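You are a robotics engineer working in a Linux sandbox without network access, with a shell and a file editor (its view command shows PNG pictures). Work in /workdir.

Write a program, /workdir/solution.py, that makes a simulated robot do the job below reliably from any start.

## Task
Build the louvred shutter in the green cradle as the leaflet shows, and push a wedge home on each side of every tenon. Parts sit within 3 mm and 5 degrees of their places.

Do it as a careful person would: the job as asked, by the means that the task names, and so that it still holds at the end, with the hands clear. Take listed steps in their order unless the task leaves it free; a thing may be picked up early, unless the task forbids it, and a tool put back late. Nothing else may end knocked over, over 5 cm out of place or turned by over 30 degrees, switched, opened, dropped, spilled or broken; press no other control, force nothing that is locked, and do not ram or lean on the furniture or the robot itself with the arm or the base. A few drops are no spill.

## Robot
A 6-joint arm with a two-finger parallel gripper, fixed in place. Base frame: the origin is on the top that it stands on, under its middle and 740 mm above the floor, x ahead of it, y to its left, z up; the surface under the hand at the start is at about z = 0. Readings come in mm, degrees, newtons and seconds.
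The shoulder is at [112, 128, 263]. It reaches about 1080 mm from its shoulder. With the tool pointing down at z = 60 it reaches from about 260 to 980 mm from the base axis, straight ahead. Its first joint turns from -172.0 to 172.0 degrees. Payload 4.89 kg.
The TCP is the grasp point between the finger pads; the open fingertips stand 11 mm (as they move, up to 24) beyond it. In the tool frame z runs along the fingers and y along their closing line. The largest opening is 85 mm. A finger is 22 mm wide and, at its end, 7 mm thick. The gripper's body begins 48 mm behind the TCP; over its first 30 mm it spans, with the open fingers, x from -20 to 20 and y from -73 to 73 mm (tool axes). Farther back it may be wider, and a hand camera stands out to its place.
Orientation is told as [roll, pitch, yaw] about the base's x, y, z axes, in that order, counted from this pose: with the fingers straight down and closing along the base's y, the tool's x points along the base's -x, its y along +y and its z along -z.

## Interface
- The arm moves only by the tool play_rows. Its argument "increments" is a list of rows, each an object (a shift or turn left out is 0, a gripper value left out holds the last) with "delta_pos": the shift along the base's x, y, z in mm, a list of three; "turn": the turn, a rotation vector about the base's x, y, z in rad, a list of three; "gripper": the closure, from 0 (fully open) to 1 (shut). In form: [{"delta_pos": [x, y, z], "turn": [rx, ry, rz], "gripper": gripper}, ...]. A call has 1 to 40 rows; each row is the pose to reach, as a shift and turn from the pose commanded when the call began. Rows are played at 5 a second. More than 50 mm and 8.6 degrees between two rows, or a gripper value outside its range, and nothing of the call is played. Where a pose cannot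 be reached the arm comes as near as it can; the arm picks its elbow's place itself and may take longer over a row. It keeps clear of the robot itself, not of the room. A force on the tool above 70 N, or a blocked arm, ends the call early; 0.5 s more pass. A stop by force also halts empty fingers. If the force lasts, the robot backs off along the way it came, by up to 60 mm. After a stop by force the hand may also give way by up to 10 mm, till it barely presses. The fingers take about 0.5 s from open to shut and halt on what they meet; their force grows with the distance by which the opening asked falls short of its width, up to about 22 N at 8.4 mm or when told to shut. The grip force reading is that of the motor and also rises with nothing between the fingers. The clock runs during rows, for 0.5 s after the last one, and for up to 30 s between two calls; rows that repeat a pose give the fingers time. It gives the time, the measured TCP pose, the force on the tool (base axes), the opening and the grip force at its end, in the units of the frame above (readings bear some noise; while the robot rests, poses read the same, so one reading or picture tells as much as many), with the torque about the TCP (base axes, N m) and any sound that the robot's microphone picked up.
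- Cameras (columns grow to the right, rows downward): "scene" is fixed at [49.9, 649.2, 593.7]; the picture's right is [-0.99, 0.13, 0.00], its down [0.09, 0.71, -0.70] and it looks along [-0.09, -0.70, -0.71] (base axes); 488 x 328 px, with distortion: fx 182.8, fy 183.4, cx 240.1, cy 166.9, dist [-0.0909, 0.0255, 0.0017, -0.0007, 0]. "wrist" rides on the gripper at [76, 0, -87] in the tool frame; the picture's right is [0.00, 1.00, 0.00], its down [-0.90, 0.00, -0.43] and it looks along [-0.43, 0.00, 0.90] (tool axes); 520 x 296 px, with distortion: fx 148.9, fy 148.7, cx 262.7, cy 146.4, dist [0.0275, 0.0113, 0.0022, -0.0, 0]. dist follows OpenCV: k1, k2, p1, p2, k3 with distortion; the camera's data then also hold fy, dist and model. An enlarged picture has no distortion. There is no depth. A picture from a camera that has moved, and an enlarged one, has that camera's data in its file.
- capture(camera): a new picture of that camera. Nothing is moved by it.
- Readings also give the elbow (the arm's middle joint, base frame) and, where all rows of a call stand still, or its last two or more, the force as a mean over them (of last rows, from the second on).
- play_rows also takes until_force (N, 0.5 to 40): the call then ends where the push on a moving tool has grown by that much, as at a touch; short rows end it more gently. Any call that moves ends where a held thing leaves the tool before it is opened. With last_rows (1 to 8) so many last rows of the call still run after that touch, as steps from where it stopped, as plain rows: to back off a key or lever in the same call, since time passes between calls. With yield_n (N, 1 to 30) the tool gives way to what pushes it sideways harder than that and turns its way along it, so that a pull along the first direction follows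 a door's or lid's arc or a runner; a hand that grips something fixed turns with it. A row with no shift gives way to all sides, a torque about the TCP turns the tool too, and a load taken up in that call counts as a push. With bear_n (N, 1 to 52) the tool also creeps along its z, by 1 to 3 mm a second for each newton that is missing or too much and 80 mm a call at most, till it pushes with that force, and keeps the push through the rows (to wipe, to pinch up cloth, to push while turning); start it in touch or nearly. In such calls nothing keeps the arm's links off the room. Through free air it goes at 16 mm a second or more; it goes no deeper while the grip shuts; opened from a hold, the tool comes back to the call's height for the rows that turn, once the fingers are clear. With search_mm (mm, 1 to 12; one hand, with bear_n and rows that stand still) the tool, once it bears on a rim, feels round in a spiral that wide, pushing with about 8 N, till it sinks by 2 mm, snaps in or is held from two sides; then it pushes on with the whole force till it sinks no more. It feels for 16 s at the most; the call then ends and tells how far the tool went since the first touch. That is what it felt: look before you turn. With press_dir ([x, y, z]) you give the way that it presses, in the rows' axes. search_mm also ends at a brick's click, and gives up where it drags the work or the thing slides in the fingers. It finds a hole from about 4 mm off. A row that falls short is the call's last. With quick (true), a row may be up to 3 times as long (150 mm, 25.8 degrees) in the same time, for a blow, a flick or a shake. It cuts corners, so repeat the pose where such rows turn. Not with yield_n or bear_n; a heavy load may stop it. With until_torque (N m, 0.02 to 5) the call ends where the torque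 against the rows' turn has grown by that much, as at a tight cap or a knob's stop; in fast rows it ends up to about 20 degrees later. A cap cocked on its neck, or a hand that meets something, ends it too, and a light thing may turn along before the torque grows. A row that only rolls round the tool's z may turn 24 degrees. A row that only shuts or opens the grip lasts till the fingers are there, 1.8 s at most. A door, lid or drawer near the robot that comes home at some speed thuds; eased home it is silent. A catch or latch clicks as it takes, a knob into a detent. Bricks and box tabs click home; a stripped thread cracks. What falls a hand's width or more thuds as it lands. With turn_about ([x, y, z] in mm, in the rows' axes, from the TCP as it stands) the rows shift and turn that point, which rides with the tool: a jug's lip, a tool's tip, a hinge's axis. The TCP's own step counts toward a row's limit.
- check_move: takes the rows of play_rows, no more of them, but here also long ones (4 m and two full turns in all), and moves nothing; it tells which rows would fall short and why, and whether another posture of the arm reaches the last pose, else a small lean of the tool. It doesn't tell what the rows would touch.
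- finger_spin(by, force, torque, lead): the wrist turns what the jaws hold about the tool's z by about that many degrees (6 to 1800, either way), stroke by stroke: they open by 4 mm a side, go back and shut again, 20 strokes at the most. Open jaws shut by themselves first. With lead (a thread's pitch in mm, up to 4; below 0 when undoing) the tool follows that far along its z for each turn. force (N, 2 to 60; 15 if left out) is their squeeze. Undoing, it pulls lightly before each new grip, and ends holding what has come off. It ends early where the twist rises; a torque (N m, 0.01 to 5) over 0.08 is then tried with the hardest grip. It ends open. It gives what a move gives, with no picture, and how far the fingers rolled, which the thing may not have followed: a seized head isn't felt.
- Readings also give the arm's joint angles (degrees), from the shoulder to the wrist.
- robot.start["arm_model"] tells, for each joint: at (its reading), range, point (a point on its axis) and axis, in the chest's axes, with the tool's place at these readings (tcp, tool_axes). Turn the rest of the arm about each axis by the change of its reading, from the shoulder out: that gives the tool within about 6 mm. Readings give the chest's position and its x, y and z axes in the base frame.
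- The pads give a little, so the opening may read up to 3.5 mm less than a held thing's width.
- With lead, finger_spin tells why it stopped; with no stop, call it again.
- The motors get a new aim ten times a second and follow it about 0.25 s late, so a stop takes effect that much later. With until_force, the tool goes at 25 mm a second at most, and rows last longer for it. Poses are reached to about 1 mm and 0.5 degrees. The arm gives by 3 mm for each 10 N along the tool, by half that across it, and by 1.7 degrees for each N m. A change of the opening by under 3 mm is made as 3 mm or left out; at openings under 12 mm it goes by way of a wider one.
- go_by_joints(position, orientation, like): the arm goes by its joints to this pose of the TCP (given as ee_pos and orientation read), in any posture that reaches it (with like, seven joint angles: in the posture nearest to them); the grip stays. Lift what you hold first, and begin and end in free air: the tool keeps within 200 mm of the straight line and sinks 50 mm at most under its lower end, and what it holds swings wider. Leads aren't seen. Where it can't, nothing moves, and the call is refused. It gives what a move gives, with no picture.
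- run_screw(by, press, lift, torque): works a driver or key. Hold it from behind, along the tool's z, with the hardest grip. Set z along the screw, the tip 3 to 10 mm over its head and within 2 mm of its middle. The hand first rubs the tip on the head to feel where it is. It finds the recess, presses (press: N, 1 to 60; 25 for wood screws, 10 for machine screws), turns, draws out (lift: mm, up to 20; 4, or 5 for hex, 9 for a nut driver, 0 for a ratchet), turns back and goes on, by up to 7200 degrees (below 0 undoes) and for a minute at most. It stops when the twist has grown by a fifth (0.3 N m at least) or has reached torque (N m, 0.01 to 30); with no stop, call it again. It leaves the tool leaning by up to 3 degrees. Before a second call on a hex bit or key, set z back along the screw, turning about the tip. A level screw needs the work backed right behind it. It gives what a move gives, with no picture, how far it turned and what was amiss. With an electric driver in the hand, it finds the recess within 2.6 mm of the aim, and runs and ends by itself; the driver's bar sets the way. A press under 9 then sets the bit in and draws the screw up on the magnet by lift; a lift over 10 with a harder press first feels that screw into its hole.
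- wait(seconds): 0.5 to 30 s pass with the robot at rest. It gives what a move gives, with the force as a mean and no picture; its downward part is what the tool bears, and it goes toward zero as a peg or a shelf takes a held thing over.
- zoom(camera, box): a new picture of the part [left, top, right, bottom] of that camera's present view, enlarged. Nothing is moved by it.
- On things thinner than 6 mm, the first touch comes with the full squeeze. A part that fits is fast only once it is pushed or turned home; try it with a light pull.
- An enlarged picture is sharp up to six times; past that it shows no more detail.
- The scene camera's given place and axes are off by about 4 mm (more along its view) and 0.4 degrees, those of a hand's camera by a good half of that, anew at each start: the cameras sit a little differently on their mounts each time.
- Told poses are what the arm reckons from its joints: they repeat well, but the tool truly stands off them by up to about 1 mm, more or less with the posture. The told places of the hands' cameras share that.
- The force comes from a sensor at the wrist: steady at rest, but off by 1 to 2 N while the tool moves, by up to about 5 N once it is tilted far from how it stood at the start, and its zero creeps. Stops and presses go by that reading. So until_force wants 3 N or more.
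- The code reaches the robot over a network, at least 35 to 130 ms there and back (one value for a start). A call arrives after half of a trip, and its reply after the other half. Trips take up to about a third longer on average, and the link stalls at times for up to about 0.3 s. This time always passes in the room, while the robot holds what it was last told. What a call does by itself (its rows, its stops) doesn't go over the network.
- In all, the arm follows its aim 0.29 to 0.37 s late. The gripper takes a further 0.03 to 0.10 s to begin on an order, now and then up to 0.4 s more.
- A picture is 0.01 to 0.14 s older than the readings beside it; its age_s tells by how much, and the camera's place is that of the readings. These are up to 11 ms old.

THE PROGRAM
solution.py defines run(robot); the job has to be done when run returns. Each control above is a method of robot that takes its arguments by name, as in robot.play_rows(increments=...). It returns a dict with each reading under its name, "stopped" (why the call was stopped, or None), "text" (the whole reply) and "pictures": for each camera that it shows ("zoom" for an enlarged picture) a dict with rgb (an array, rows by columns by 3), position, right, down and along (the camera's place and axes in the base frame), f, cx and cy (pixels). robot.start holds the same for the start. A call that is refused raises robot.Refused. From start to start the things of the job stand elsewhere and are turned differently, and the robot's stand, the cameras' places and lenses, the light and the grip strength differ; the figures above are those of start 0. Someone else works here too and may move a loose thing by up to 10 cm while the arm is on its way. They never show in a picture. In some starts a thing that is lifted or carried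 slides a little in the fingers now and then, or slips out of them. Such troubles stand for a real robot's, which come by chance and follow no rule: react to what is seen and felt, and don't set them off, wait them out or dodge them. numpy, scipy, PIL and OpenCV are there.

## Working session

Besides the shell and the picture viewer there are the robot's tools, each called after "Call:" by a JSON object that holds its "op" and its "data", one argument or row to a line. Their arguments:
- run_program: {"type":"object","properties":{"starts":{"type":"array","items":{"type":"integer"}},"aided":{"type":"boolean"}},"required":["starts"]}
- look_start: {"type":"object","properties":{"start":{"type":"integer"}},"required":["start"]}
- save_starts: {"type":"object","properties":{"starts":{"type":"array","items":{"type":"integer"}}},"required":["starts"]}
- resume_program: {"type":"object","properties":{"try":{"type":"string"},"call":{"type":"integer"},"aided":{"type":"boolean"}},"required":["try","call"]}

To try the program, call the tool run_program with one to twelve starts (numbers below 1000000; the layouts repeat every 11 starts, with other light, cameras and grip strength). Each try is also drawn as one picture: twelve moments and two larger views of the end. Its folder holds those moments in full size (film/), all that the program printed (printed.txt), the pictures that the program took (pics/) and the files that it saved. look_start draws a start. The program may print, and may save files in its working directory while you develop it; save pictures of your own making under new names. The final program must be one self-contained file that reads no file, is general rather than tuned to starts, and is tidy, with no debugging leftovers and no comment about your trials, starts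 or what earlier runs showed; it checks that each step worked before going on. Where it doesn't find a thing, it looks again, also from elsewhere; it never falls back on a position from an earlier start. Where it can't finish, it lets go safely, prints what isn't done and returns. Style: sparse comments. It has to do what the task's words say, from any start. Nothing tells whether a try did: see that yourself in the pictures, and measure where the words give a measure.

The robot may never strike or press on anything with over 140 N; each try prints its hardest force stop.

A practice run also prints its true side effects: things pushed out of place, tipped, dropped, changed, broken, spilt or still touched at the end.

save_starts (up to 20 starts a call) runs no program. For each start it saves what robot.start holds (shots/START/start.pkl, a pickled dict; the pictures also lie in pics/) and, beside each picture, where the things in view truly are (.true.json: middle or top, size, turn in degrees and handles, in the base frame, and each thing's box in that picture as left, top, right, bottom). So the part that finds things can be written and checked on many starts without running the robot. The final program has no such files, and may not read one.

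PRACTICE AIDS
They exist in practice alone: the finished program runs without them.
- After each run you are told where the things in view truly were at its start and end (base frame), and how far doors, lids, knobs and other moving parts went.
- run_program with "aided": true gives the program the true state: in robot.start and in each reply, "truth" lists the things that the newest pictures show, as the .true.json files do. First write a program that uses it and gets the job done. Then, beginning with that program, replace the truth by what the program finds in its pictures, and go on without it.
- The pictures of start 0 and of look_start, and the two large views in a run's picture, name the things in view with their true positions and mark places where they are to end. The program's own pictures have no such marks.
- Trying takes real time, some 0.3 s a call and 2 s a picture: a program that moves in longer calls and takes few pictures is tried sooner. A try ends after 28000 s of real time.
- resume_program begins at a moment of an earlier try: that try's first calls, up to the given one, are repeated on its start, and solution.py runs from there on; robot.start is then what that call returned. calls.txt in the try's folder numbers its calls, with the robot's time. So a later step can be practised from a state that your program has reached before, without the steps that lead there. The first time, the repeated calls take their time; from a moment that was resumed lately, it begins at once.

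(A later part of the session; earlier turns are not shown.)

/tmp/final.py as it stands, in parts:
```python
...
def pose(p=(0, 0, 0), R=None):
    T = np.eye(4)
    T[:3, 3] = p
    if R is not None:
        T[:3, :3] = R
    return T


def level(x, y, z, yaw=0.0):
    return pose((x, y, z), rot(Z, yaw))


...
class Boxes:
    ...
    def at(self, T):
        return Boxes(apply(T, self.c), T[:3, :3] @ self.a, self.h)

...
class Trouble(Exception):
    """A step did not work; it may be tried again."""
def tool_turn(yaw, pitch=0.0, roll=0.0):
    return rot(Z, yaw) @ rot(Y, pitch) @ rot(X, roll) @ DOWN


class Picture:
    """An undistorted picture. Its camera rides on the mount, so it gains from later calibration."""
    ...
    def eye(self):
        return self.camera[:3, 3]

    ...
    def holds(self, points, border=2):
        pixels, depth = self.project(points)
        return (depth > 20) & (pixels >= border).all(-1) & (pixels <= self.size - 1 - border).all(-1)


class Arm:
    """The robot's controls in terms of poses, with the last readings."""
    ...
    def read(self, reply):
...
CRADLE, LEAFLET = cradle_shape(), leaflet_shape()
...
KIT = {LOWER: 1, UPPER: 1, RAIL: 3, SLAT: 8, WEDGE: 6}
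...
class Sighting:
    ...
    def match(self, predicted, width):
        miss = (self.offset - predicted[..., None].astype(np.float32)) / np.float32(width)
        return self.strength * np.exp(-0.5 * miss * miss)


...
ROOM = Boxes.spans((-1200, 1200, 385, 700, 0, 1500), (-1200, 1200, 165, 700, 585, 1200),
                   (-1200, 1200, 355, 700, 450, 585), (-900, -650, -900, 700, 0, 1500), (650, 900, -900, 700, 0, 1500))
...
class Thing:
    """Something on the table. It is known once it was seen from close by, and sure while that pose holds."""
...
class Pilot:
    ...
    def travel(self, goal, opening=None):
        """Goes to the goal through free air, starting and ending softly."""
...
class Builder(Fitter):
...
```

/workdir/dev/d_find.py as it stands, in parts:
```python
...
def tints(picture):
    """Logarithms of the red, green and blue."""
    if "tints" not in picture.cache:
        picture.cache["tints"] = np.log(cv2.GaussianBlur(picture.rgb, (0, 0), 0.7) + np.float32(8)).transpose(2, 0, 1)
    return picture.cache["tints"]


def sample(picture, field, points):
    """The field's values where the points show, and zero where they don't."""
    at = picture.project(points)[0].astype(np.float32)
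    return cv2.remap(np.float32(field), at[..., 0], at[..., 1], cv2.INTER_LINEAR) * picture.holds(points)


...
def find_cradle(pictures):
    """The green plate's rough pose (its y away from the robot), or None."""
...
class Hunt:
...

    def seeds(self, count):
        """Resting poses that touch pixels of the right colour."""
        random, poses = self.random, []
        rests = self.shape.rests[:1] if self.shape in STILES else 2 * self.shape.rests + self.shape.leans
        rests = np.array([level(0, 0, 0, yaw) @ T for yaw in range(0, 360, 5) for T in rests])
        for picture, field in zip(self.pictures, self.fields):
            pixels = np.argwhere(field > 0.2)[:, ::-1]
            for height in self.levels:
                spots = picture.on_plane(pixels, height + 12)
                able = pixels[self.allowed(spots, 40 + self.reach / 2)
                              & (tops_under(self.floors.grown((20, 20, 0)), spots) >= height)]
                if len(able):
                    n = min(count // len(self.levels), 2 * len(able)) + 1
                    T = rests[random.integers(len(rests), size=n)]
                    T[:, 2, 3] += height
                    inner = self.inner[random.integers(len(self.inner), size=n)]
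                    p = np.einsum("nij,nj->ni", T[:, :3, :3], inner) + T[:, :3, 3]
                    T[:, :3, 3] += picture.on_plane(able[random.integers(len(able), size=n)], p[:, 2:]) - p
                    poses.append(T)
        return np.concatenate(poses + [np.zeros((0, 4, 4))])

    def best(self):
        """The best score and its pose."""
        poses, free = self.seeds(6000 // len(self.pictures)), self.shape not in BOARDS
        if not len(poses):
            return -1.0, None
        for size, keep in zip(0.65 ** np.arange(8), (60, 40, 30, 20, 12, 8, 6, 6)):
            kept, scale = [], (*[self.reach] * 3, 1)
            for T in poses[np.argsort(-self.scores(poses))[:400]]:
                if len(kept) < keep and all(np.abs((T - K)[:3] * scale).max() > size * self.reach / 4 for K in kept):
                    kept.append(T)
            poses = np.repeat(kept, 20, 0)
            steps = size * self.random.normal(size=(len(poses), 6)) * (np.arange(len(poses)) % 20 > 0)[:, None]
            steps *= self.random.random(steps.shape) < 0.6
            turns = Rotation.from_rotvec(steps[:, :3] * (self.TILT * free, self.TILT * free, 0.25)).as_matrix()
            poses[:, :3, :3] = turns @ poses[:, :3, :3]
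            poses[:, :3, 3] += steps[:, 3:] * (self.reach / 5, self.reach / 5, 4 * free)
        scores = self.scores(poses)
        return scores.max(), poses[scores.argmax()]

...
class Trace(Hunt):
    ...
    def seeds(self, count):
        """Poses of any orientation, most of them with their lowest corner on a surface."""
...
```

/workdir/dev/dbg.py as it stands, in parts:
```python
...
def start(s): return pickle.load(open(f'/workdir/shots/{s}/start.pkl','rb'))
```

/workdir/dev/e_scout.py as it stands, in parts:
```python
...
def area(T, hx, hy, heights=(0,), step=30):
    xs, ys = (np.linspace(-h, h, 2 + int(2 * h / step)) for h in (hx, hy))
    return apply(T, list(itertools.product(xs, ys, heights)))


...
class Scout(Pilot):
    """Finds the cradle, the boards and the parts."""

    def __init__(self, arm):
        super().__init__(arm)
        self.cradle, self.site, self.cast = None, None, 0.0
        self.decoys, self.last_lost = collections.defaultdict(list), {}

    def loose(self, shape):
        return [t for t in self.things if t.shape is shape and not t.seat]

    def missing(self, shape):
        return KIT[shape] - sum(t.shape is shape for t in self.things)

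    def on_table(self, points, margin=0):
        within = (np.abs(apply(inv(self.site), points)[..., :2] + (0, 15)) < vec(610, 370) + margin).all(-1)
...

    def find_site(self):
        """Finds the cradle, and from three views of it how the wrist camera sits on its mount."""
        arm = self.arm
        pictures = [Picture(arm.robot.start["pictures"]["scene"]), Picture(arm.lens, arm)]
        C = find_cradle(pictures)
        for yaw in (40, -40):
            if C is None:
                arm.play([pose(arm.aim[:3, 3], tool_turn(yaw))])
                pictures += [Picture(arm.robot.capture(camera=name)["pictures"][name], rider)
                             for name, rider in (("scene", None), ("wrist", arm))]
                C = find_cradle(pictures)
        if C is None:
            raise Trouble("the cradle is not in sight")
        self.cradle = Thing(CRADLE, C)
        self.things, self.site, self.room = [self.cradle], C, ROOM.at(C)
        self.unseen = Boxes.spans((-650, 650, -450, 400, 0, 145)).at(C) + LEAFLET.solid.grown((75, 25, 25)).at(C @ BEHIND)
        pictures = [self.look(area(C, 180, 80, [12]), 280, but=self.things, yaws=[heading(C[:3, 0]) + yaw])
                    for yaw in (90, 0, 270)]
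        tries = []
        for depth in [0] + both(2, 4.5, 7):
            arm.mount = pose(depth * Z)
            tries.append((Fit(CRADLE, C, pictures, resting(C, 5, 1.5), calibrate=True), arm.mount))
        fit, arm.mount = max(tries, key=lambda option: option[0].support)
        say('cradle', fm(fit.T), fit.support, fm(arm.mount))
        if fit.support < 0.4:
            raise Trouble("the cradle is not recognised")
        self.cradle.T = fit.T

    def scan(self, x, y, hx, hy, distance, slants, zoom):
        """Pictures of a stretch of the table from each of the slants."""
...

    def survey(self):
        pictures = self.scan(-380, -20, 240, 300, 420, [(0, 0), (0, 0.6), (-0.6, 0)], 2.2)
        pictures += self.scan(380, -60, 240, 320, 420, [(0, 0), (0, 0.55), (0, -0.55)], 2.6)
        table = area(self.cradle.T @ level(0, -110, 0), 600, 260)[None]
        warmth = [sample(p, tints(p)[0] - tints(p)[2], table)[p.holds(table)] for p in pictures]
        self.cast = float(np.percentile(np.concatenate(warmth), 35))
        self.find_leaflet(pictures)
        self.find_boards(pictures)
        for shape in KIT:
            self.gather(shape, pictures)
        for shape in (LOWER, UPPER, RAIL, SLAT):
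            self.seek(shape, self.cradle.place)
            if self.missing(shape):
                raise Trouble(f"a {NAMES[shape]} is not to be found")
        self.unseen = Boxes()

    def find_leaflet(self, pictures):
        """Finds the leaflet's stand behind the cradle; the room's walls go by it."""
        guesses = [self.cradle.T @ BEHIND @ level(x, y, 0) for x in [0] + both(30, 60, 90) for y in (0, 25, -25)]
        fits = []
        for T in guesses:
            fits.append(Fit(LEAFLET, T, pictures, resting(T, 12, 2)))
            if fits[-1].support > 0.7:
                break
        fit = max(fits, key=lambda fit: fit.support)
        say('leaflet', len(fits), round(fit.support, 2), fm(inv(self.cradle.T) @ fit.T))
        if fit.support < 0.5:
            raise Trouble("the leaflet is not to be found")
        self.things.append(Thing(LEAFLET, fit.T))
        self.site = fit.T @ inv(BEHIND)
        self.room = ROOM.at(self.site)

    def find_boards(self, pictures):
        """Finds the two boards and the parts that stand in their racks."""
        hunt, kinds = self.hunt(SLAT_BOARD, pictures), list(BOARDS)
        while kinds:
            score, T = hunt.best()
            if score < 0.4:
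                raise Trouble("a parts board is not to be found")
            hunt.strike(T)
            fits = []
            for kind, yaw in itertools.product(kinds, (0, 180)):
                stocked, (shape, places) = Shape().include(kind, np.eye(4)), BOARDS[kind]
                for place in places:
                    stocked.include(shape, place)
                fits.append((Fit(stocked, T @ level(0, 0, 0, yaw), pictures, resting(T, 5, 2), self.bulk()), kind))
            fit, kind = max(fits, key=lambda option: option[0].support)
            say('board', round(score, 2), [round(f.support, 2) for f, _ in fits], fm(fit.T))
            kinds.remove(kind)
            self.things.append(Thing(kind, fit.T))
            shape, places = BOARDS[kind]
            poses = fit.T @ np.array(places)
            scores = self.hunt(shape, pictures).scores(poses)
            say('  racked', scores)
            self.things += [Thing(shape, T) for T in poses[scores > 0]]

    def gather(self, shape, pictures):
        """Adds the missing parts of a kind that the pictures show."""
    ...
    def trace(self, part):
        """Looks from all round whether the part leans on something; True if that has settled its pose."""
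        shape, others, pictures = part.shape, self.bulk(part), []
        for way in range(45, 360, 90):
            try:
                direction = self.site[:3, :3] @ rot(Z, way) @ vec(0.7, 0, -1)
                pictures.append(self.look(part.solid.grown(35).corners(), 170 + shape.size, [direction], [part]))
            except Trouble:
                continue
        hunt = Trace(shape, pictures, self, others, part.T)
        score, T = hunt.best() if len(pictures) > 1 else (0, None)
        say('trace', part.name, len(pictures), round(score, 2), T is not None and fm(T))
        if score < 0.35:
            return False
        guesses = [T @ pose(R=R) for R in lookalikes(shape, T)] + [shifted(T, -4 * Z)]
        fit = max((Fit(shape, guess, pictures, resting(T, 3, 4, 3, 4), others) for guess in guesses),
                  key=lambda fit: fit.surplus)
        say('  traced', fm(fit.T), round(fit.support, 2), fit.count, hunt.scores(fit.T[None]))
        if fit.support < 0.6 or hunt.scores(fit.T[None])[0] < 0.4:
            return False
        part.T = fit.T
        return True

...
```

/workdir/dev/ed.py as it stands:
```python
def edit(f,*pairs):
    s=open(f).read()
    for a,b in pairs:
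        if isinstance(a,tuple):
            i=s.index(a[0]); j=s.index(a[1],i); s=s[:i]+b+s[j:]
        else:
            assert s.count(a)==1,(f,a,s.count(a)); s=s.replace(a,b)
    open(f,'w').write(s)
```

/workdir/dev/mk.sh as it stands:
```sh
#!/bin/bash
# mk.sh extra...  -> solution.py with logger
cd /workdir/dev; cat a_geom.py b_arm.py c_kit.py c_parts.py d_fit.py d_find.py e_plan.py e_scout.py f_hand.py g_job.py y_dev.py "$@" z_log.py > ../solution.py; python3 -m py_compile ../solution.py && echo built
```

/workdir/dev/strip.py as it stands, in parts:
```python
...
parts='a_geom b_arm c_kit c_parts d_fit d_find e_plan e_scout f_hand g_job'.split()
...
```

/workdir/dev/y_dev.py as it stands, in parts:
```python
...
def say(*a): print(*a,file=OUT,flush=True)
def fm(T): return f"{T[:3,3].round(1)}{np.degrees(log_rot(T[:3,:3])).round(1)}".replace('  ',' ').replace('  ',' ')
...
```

View /workdir/runs/062_start157/film.png

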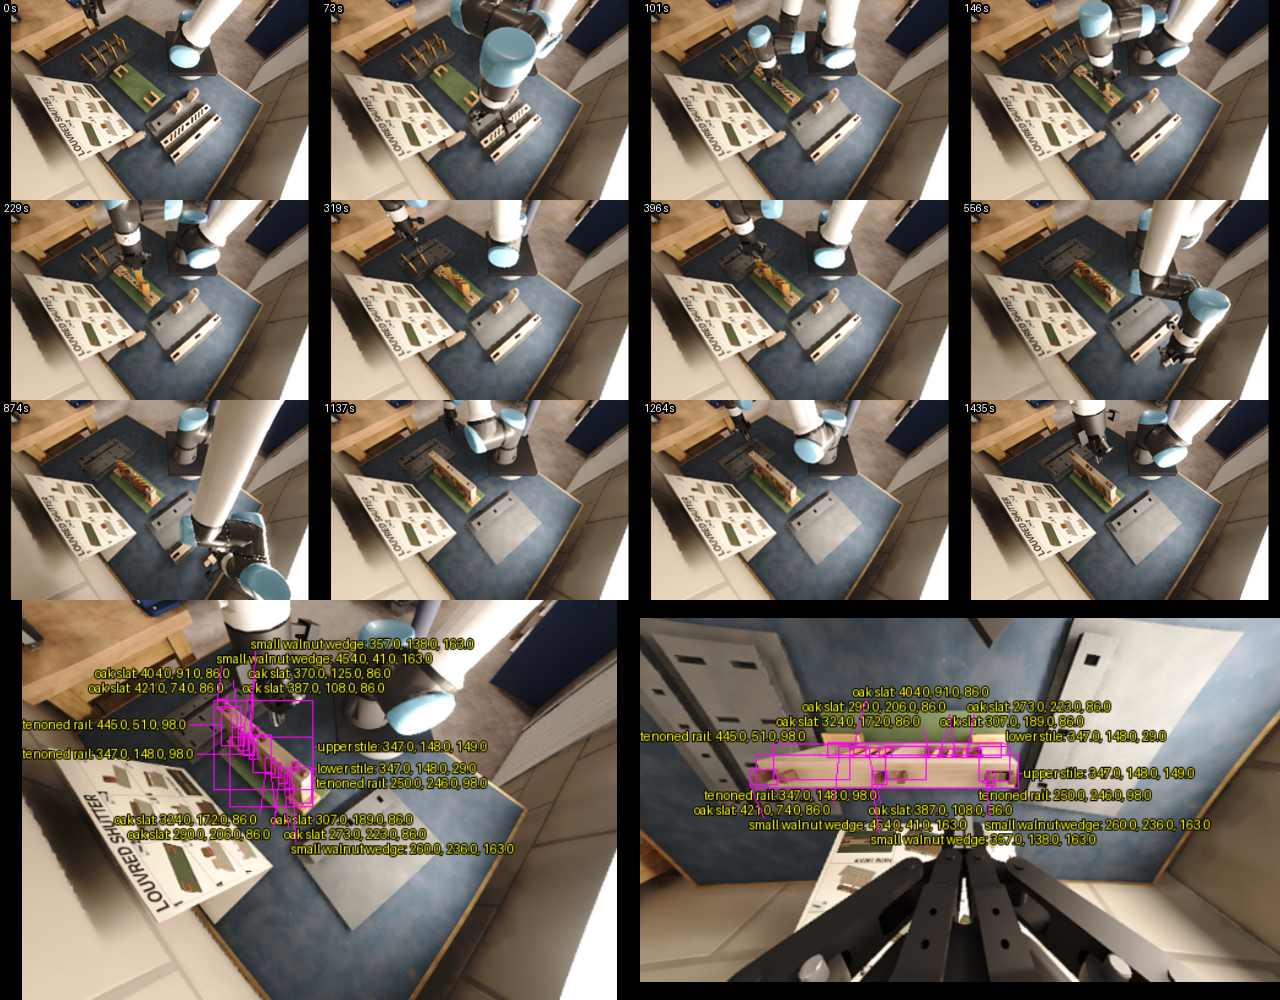

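```bash
cd /workdir/dev; cat > /tmp/e.py <<'E'
from ed import edit
edit('d_find.py',
('''    def seeds(self, count):
        """Resting poses that touch pixels of the right colour."""
        random, poses = self.random, []
''','''    def seeds(self):
        """Resting poses that touch pixels of the right colour."""
        random, count, poses = self.random, 6000 // len(self.pictures), []
'''),
('self.seeds(6000 // len(self.pictures))','self.seeds()'),
('    def seeds(self, count):\n','    def seeds(self):\n'))
edit('e_scout.py',
(('    def find_site(self):','        self.cradle = Thing(CRADLE, C)'),'''    def find_site(self):
        """Finds the cradle, turning the hand to look round if need be."""
        arm, home = self.arm, self.arm.aim[:3, 3]
        pictures = [Picture(arm.robot.start["pictures"]["scene"]), Picture(arm.lens, arm)]
        for yaw, distance in ((0, 280), (40, 240), (-40, 320)):
            if yaw:
                arm.mount = np.eye(4)
                self.travel(pose(home, tool_turn(yaw)))
                pictures += [Picture(arm.robot.capture(camera=name)["pictures"][name], rider)
                             for name, rider in (("scene", None), ("wrist", arm))]
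            C = find_cradle(pictures)
            if C is not None and self.calibrate(C, distance):
                return
        raise Trouble("the cradle is not to be found")

    def calibrate(self, C, distance):
        """Settles, from three views, where the cradle is and how the wrist camera sits on its mount."""
        arm = self.arm
'''),
('[12]), 280, but=self.things','[12]), distance, but=self.things'),
('''        if fit.support < 0.4:
            raise Trouble("the cradle is not recognised")
        self.cradle.T = fit.T
''','''        self.cradle.T = fit.T
        return fit.support > 0.4
'''),
(('    def survey(self):','        for shape in KIT:\n            self.gather'),'''    def survey(self):
        pictures, table = [], area(self.cradle.T @ level(0, -110, 0), 600, 260)[None]
        for stretches in self.SURVEYS:
            self.things = [self.cradle]
            for stretch in stretches:
                pictures += self.scan(*stretch)
            warmth = [sample(p, tints(p)[0] - tints(p)[2], table)[p.holds(table)] for p in pictures]
            self.cast = float(np.percentile(np.concatenate(warmth), 35))
            if self.find_leaflet(pictures) and self.find_boards(pictures):
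                break
        else:
            raise Trouble("the leaflet or a parts board is not to be found")
'''),
('''    """Finds the cradle, the boards and the parts."""
''','''    """Finds the cradle, the boards and the parts."""

    # The stretches to scan on both sides of the cradle, and those for a second look from elsewhere.
    SURVEYS = ([(-380, -20, 240, 300, 420, [(0, 0), (0, 0.6), (-0.6, 0)], 2.2),
                (380, -60, 240, 320, 420, [(0, 0), (0, 0.55), (0, -0.55)], 2.6)],
               [(x, 0, 260, 340, 380, [(0.45, 0.3), (-0.45, 0.3)], 2.2) for x in (400, 0, -400)])
'''),
('''        if fit.support < 0.5:
            raise Trouble("the leaflet is not to be found")
''','''        if fit.support < 0.5:
            return False
'''),
('''        self.room = ROOM.at(self.site)

''','''        self.room = ROOM.at(self.site)
        return True

'''),
('''                raise Trouble("a parts board is not to be found")
''','''                return False
'''),
('''for T in poses[scores > 0]]
''','''for T in poses[scores > 0]]
        return True
'''))
E
PYTHONPATH=. python3 /tmp/e.py; cat > e28.py <<'E'
def run(robot):
    p=Builder(Arm(robot)); n=collections.Counter()
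    def once(name,fails):
        f=getattr(p,name)
        def g(*a):
            r=f(*a); n[name]+=1; say(name,n[name],r); return r and n[name]>fails
        setattr(p,name,g)
    once('calibrate',2); once('find_boards',1)
    p.find_site(); p.survey()
    for t in p.things: say(t.name,fm(t.T))
E
./mk.sh e28.py; python3 strip.py /tmp/final.py
```

```text
built
attributes never read: set()
2198 lines; long: []
```

Call:
{"op": "run_program", "data": {
  "starts": [155,156]
}}

```text
start 155: the program ran to its end; ended at 126 s after 95 calls; force stops 0; side effects: none; picture: runs/063_start155/film.png
truly, at the start (base frame, mm): lower stile middle [843.0, 360.0, 23.0], turned -50.0 degrees; upper stile middle [900.0, 407.0, 23.0], turned -50.0 degrees; tenoned rail middle [702.0, 384.0, 76.0], turned -140.0 degrees; tenoned rail middle [773.0, 300.0, 76.0], turned -140.0 degrees; tenoned rail middle [984.0, 208.0, 18.0], turned -90.0 degrees; oak slat middle [336.0, 25.0, 64.0], turned -135.0 degrees; oak slat middle [288.0, -23.0, 64.0], turned -135.0 degrees; oak slat middle [392.0, -32.0, 64.0], turned -135.0 degrees; oak slat middle [344.0, -80.0, 64.0], turned -135.0 degrees; oak slat middle [449.0, -88.0, 64.0], turned -135.0 degrees; oak slat middle [401.0, -136.0, 64.0], turned -135.0 degrees; oak slat middle [506.0, -145.0, 64.0], turned -135.0 degrees; oak slat middle [457.0, -193.0, 64.0], turned -135.0 degrees; small walnut wedge middle [241.0, -182.0, 3.0], turned -126.0 degrees; small walnut wedge middle [188.0, 134.0, 17.0], turned 91.0 degrees; small walnut wedge middle [334.0, -240.0, 25.0], turned -145.0 degrees
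truly, at the end (base frame, mm): lower stile middle [843.0, 360.0, 23.0], turned -50.0 degrees; upper stile middle [900.0, 407.0, 23.0], turned -50.0 degrees; tenoned rail middle [702.0, 384.0, 76.0], turned -140.0 degrees; tenoned rail middle [773.0, 300.0, 76.0], turned -140.0 degrees; tenoned rail middle [984.0, 208.0, 18.0], turned -90.0 degrees; oak slat middle [336.0, 25.0, 64.0], turned -135.0 degrees; oak slat middle [288.0, -23.0, 64.0], turned -135.0 degrees; oak slat middle [392.0, -32.0, 64.0], turned -135.0 degrees; oak slat middle [344.0, -80.0, 64.0], turned -135.0 degrees; oak slat middle [449.0, -88.0, 64.0], turned -135.0 degrees; oak slat middle [401.0, -136.0, 64.0], turned -135.0 degrees; oak slat middle [506.0, -145.0, 64.0], turned -135.0 degrees; oak slat middle [457.0, -193.0, 64.0], turned -135.0 degrees; small walnut wedge middle [241.0, -182.0, 3.0], turned -126.0 degrees; small walnut wedge middle [188.0, 134.0, 17.0], turned 91.0 degrees; small walnut wedge middle [334.0, -240.0, 25.0], turned -145.0 degrees

start 156: the program ran to its end; ended at 112 s after 85 calls; force stops 0; side effects: none; picture: runs/063_start156/film.png
truly, at the start (base frame, mm): lower stile middle [63.0, 428.0, 23.0], turned 47.0 degrees; upper stile middle [25.0, 571.0, 22.0], turned 24.0 degrees; tenoned rail middle [56.0, 285.0, 76.0], turned -43.0 degrees; tenoned rail middle [130.0, 366.0, 76.0], turned -43.0 degrees; tenoned rail middle [205.0, 446.0, 76.0], turned -43.0 degrees; oak slat middle [400.0, -88.0, 64.0], turned -45.0 degrees; oak slat middle [448.0, -136.0, 64.0], turned -45.0 degrees; oak slat middle [456.0, -32.0, 64.0], turned -45.0 degrees; oak slat middle [504.0, -80.0, 64.0], turned -45.0 degrees; oak slat middle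 [513.0, 25.0, 64.0], turned -45.0 degrees; oak slat middle [561.0, -23.0, 64.0], turned -45.0 degrees; oak slat middle [569.0, 81.0, 64.0], turned -45.0 degrees; oak slat middle [617.0, 33.0, 64.0], turned -45.0 degrees; small walnut wedge middle [511.0, -250.0, 25.0], turned -99.0 degrees; small walnut wedge middle [572.0, -175.0, 25.0], turned -63.0 degrees; small walnut wedge middle [668.0, -89.0, 25.0], turned -168.0 degrees
truly, at the end (base frame, mm): lower stile middle [63.0, 428.0, 23.0], turned 47.0 degrees; upper stile middle [25.0, 571.0, 22.0], turned 24.0 degrees; tenoned rail middle [56.0, 285.0, 76.0], turned -43.0 degrees; tenoned rail middle [130.0, 366.0, 76.0], turned -43.0 degrees; tenoned rail middle [205.0, 446.0, 76.0], turned -43.0 degrees; oak slat middle [456.0, -32.0, 64.0], turned -45.0 degrees; oak slat middle [504.0, -80.0, 64.0], turned -45.0 degrees; oak slat middle [513.0, 25.0, 64.0], turned -45.0 degrees; oak slat middle [569.0, 81.0, 64.0], turned -45.0 degrees; oak slat middle [617.0, 33.0, 64.0], turned -45.0 degrees; stile parts board middle [72.0, 420.0, 11.0], turned -43.0 degrees
```

```bash
cd /workdir; for r in runs/063*; do echo $r; cut -c1-130 $r/notes.txt | grep -v "^slat\|racked"; done
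```

```text
runs/063_start155
cradle [608.1 114. 0. ][ -0. -0. -135.1] 0.7450416662336118 [1.1 2. 3. ][ 0.1 -0. -0. ]
calibrate 1 True
cradle [608.3 113.7 0. ][ -0. -0. -135.] 0.7590819826848659 [1.4 0.8 2.2][-0.3 -0. -0.1]
calibrate 2 True
cradle [608.2 114. 0. ][ -0. -0. -134.9] 0.7618452516428541 [1.3 2.1 2.8][ 0.1 0. -0.2]
calibrate 3 True
leaflet 1 0.84 [ 0.2 184.5 0. ][ 0. 0. -0.1]
board 0.88 [np.float64(0.75), np.float64(0.44), np.float64(0.37), np.float64(0.33)] [ 371.4 -109.4 0. ][ -0. -0. -134.9]
board 0.74 [np.float64(0.3), np.float64(0.61)] [833.6 352.7 0. ][ -0. -0. -139.7]
find_boards 1 True
leaflet 1 0.85 [ 0.4 184.6 0. ][ 0. 0. -0.1]
board 0.93 [np.float64(0.75), np.float64(0.44), np.float64(0.38), np.float64(0.35)] [ 371.3 -109.5 0. ][ -0. -0. -134.9]
board 0.79 [np.float64(0.31), np.float64(0.62)] [833.7 352.7 -0. ][ -0. -0. -139.7]
find_boards 2 True
hunt lower stile 0.79 [903.4 407.6 16. ][ -0.5 -0.1 -49.6]
  stile 2 upper stile 0.81
hunt lower stile 0.69 [893.1 307.4 15.7][ 0.4 0.8 130.5]
  stile 12 lower stile 0.83
hunt rail 0.69 [981.4 213.7 21.6][-123.2 -12. -114.1]
hunt wedge 0.9 [ 335.3 -240.1 25.4][ -0.7 -3.2 -127.4]
hunt wedge 0.9 [ 394.1 -291.1 25.4][-2.7 -1.9 51.1]
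hunt wedge 0.88 [ 465.9 -245.1 24. ][-6.1 -6. 55.9]
hunt wedge 0.86 [188.4 134.5 18.2][ 2.6 0.2 57.2]
hunt wedge 0.8 [ 407.8 -321.1 17.5][ 3.6 -9.1 -150.3]
hunt wedge 0.78 [ 241.7 -182.8 7.4][ -27.4 -104.8 110.9]
None [608.2 114. 0. ][ -0. -0. -134.9]
None [738.6 -16.7 0. ][ -0. -0. -135.]
None [ 371.3 -109.5 0. ][ -0. -0. -134.9]
None [833.7 352.7 -0. ][ -0. -0. -139.7]
rail [701.5 385. 75.5][ -0. -0. -139.7]
rail [772.6 301.1 75.5][ -0. -0. -139.7]
upper stile [899.4 408.4 23.2][ 0.3 -0.1 -49.8]
lower stile [843. 361. 23.][ -0.2 -0.7 130.3]
rail [981.4 213.7 21.6][-123.2 -12. -114.1]
wedge [ 335.3 -240.1 25.4][ -0.7 -3.2 -127.4]
wedge [ 394.1 -291.1 25.4][-2.7 -1.9 51.1]
wedge [ 465.9 -245.1 24. ][-6.1 -6. 55.9]
wedge [188.4 134.5 18.2][ 2.6 0.2 57.2]
wedge [ 407.8 -321.1 17.5][ 3.6 -9.1 -150.3]
wedge [ 241.7 -182.8 7.4][ -27.4 -104.8 110.9]
runs/063_start156
cradle [310.1 184.5 0. ][ 0. 0. -45.1] 0.7853114376196974 [-0.1 0.7 1.7][-0.2 0.1 0. ]
calibrate 1 True
cradle [310.5 184.3 0. ][ 0. 0. -45.1] 0.783434147482514 [ 0.2 -0.6 0.7][-0.6 -0. -0. ]
calibrate 2 True
cradle [310.1 184.2 0. ][ 0. 0. -44.9] 0.7926625196352843 [0.3 0.7 1.4][-0.2 0. -0.2]
calibrate 3 True
leaflet 1 0.75 [ -0.4 184.7 0. ][ 0. 0. -0.4]
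board 0.85 [np.float64(0.79), np.float64(0.46), np.float64(0.34), np.float64(0.36)] [533. -53. -0.][ 0. 0. -44.9]
board 0.78 [np.float64(0.74), np.float64(0.25)] [ 71.3 420.7 0. ][ 0. 0. -42.7]
find_boards 1 True
leaflet 1 0.8 [ -0.5 184.9 0. ][ 0. 0. -0.2]
board 0.9 [np.float64(0.47), np.float64(0.79), np.float64(0.38), np.float64(0.37)] [533.1 -52.8 0. ][ 0. 0. -44.9]
board 0.82 [np.float64(0.73), np.float64(0.26)] [ 71. 420.7 -0. ][ 0. 0. -42.7]
find_boards 2 True
hunt lower stile 0.89 [ 24. 573.1 19.1][-1.8 -1.4 24.2]
  stile 2 upper stile 0.85
hunt lower stile 0.87 [ 63.7 429.5 19. ][ 1.3 0.1 -132.7]
  stile 2 lower stile 0.82
hunt wedge 0.92 [ 571.5 -174.2 25.3][ 0.5 -1.8 -59.9]
hunt wedge 0.91 [ 510.6 -249.3 25. ][-0.4 1.6 77. ]
hunt wedge 0.91 [666.7 -88.1 25.4][ 0.8 -2. 5.7]
hunt wedge 0.87 [734.1 -36.5 18.4][-1.5 -5.6 98.3]
hunt wedge 0.74 [ 260.8 -208.6 22.1][ -2.9 0. -83.3]
hunt wedge 0.72 [629. 98.9 10.5][ 88.1 -10.4 -17.3]
None [310.1 184.2 0. ][ 0. 0. -44.9]
None [440.3 315.6 0. ][ 0. 0. -45.1]
None [533.1 -52.8 0. ][ 0. 0. -44.9]
None [ 71. 420.7 -0. ][ 0. 0. -42.7]
rail [ 55.2 285.6 75.5][ 0. 0. -42.7]
rail [129.8 366.5 75.5][ 0. 0. -42.7]
rail [204.4 447.3 75.5][ 0. 0. -42.7]
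upper stile [ 23.8 571.7 21.9][-3.6 -3. 23.8]
lower stile [ 61.4 429.4 22.5][ -0.9 2.1 -132.6]
wedge [ 571.5 -174.2 25.3][ 0.5 -1.8 -59.9]
wedge [ 510.6 -249.3 25. ][-0.4 1.6 77. ]
wedge [666.7 -88.1 25.4][ 0.8 -2. 5.7]
wedge [734.1 -36.5 18.4][-1.5 -5.6 98.3]
wedge [ 260.8 -208.6 22.1][ -2.9 0. -83.3]
wedge [629. 98.9 10.5][ 88.1 -10.4 -17.3]
```

```bash
cd /workdir; python3 dev/strip.py; python3 -m py_compile solution.py; mkdir -p dev/bak64; cp dev/[a-gyz]_*.py dev/bak64/; cp solution.py dev/bak64/final.py; grep -n "#" solution.py | cut -c1-150; grep -n "import\|print(" solution.py; python3 - <<'E'
import re
s=open('/workdir/solution.py').read()
print('3+ blank lines:',len(re.findall(r'\n\n\n\n',s)))
L=s.split('\n')
print([k+1 for k,l in enumerate(L) if re.match(r'(def|class) |# ---',l) and k>2 and (L[k-1].strip() or L[k-2].strip()) ])
E
tail -22 solution.py; md5sum solution.py
```

```text
attributes never read: set()
2198 lines; long: []
10:# ---------------------------------------------------------------- geometry
159:# ---------------------------------------------------------------- the robot's shape
166:GIVE = 0.3  # mm for each newton
170:# How far the upper arm may lean back, by the first joint's angle, before the elbow meets the mast.
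248:# ---------------------------------------------------------------- pictures and motion
313:        # Poses are counted as the wrist camera's place tells them.
379:# ---------------------------------------------------------------- the kit
568:# Held by these, a stile cannot be carried, but it can be drawn out of a narrow place.
570:# These take a stile that has rolled over, and take it anew once it stands on its end.
575:# By its faces, a slat can be taken where it leans on a neighbour, if the camera then still sees its foot.
588:# ---------------------------------------------------------------- fitting shapes to pictures
738:# ---------------------------------------------------------------- finding things by colour
1001:# ---------------------------------------------------------------- moving clear of things
1004:# Space that is left to the room, in the cradle's frame: the walls, the shelf and its brackets.
1085:                # Close to its own body, the arm may stay that close while it gets away.
1098:            # The empty hand crosses above whatever may have been moved.
1182:# ---------------------------------------------------------------- finding the kit
1211:    # The stretches to scan on both sides of the cradle, and those for a second look from elsewhere.
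1461:        # Only its holes tell which way up a stile lies, so there the number of edges counts.
1469:# ---------------------------------------------------------------- picking and fitting parts
1527:        # A camera that looks nearly level cannot tell whether the foot is over the hole.
1560:            # Tips that point ahead would ride up on the part, so then the lower finger pushes alone.
1680:            # A thin part is taken with the fingertips just off the surface, whose height is felt.
1736:        # Along the axis that was upright when the part was taken, its place is known best.
1762:        # Seen lengthwise, the edges of the cradle's ends lie too close together to be told apart.
1806:                    # The foot stands on the rim, which tells how far the part has slid in the fingers.
1869:# ---------------------------------------------------------------- the job
1980:        # A stile that has tipped in the fingers jams like a drawer, till it is pressed at its high end.
2109:            # The cradle is loose, and may have given way to the stile.
2:import collections
3:import itertools
5:import cv2
6:import numpy as np
7:from scipy import ndimage
8:from scipy.spatial.transform import Rotation
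2192:        print("Stopped:", trouble)
2196:        print("The hand could not withdraw:", trouble)
2197:    print("Not done: " + "; ".join(builder.undone()) if builder.undone() else "The shutter is built and wedged.")
3+ blank lines: 0
[10, 379, 1001]
            goal = shifted(self.arm.aim, rise * Z)
            if self.route(goal, self.arm.width) is not None:
                self.travel(goal)
                break

    def undone(self):
        left = [NAMES[shape] for step, (shape, _) in enumerate(STEPS) if step not in self.done]
        notes = [f"{left.count(name)} x {name} not fitted" for name in dict.fromkeys(left)]
        return notes + [f"{KIT[WEDGE] - len(self.driven)} x wedge not pushed home"] * (len(self.driven) < KIT[WEDGE])


def run(robot):
    builder = Builder(Arm(robot))
    try:
        builder.build()
    except Exception as trouble:
        print("Stopped:", trouble)
    try:
        builder.withdraw()
    except Exception as trouble:
        print("The hand could not withdraw:", trouble)
    print("Not done: " + "; ".join(builder.undone()) if builder.undone() else "The shutter is built and wedged.")
fb4448ee00d33c2807ab3be8bd68e15f  solution.py
```

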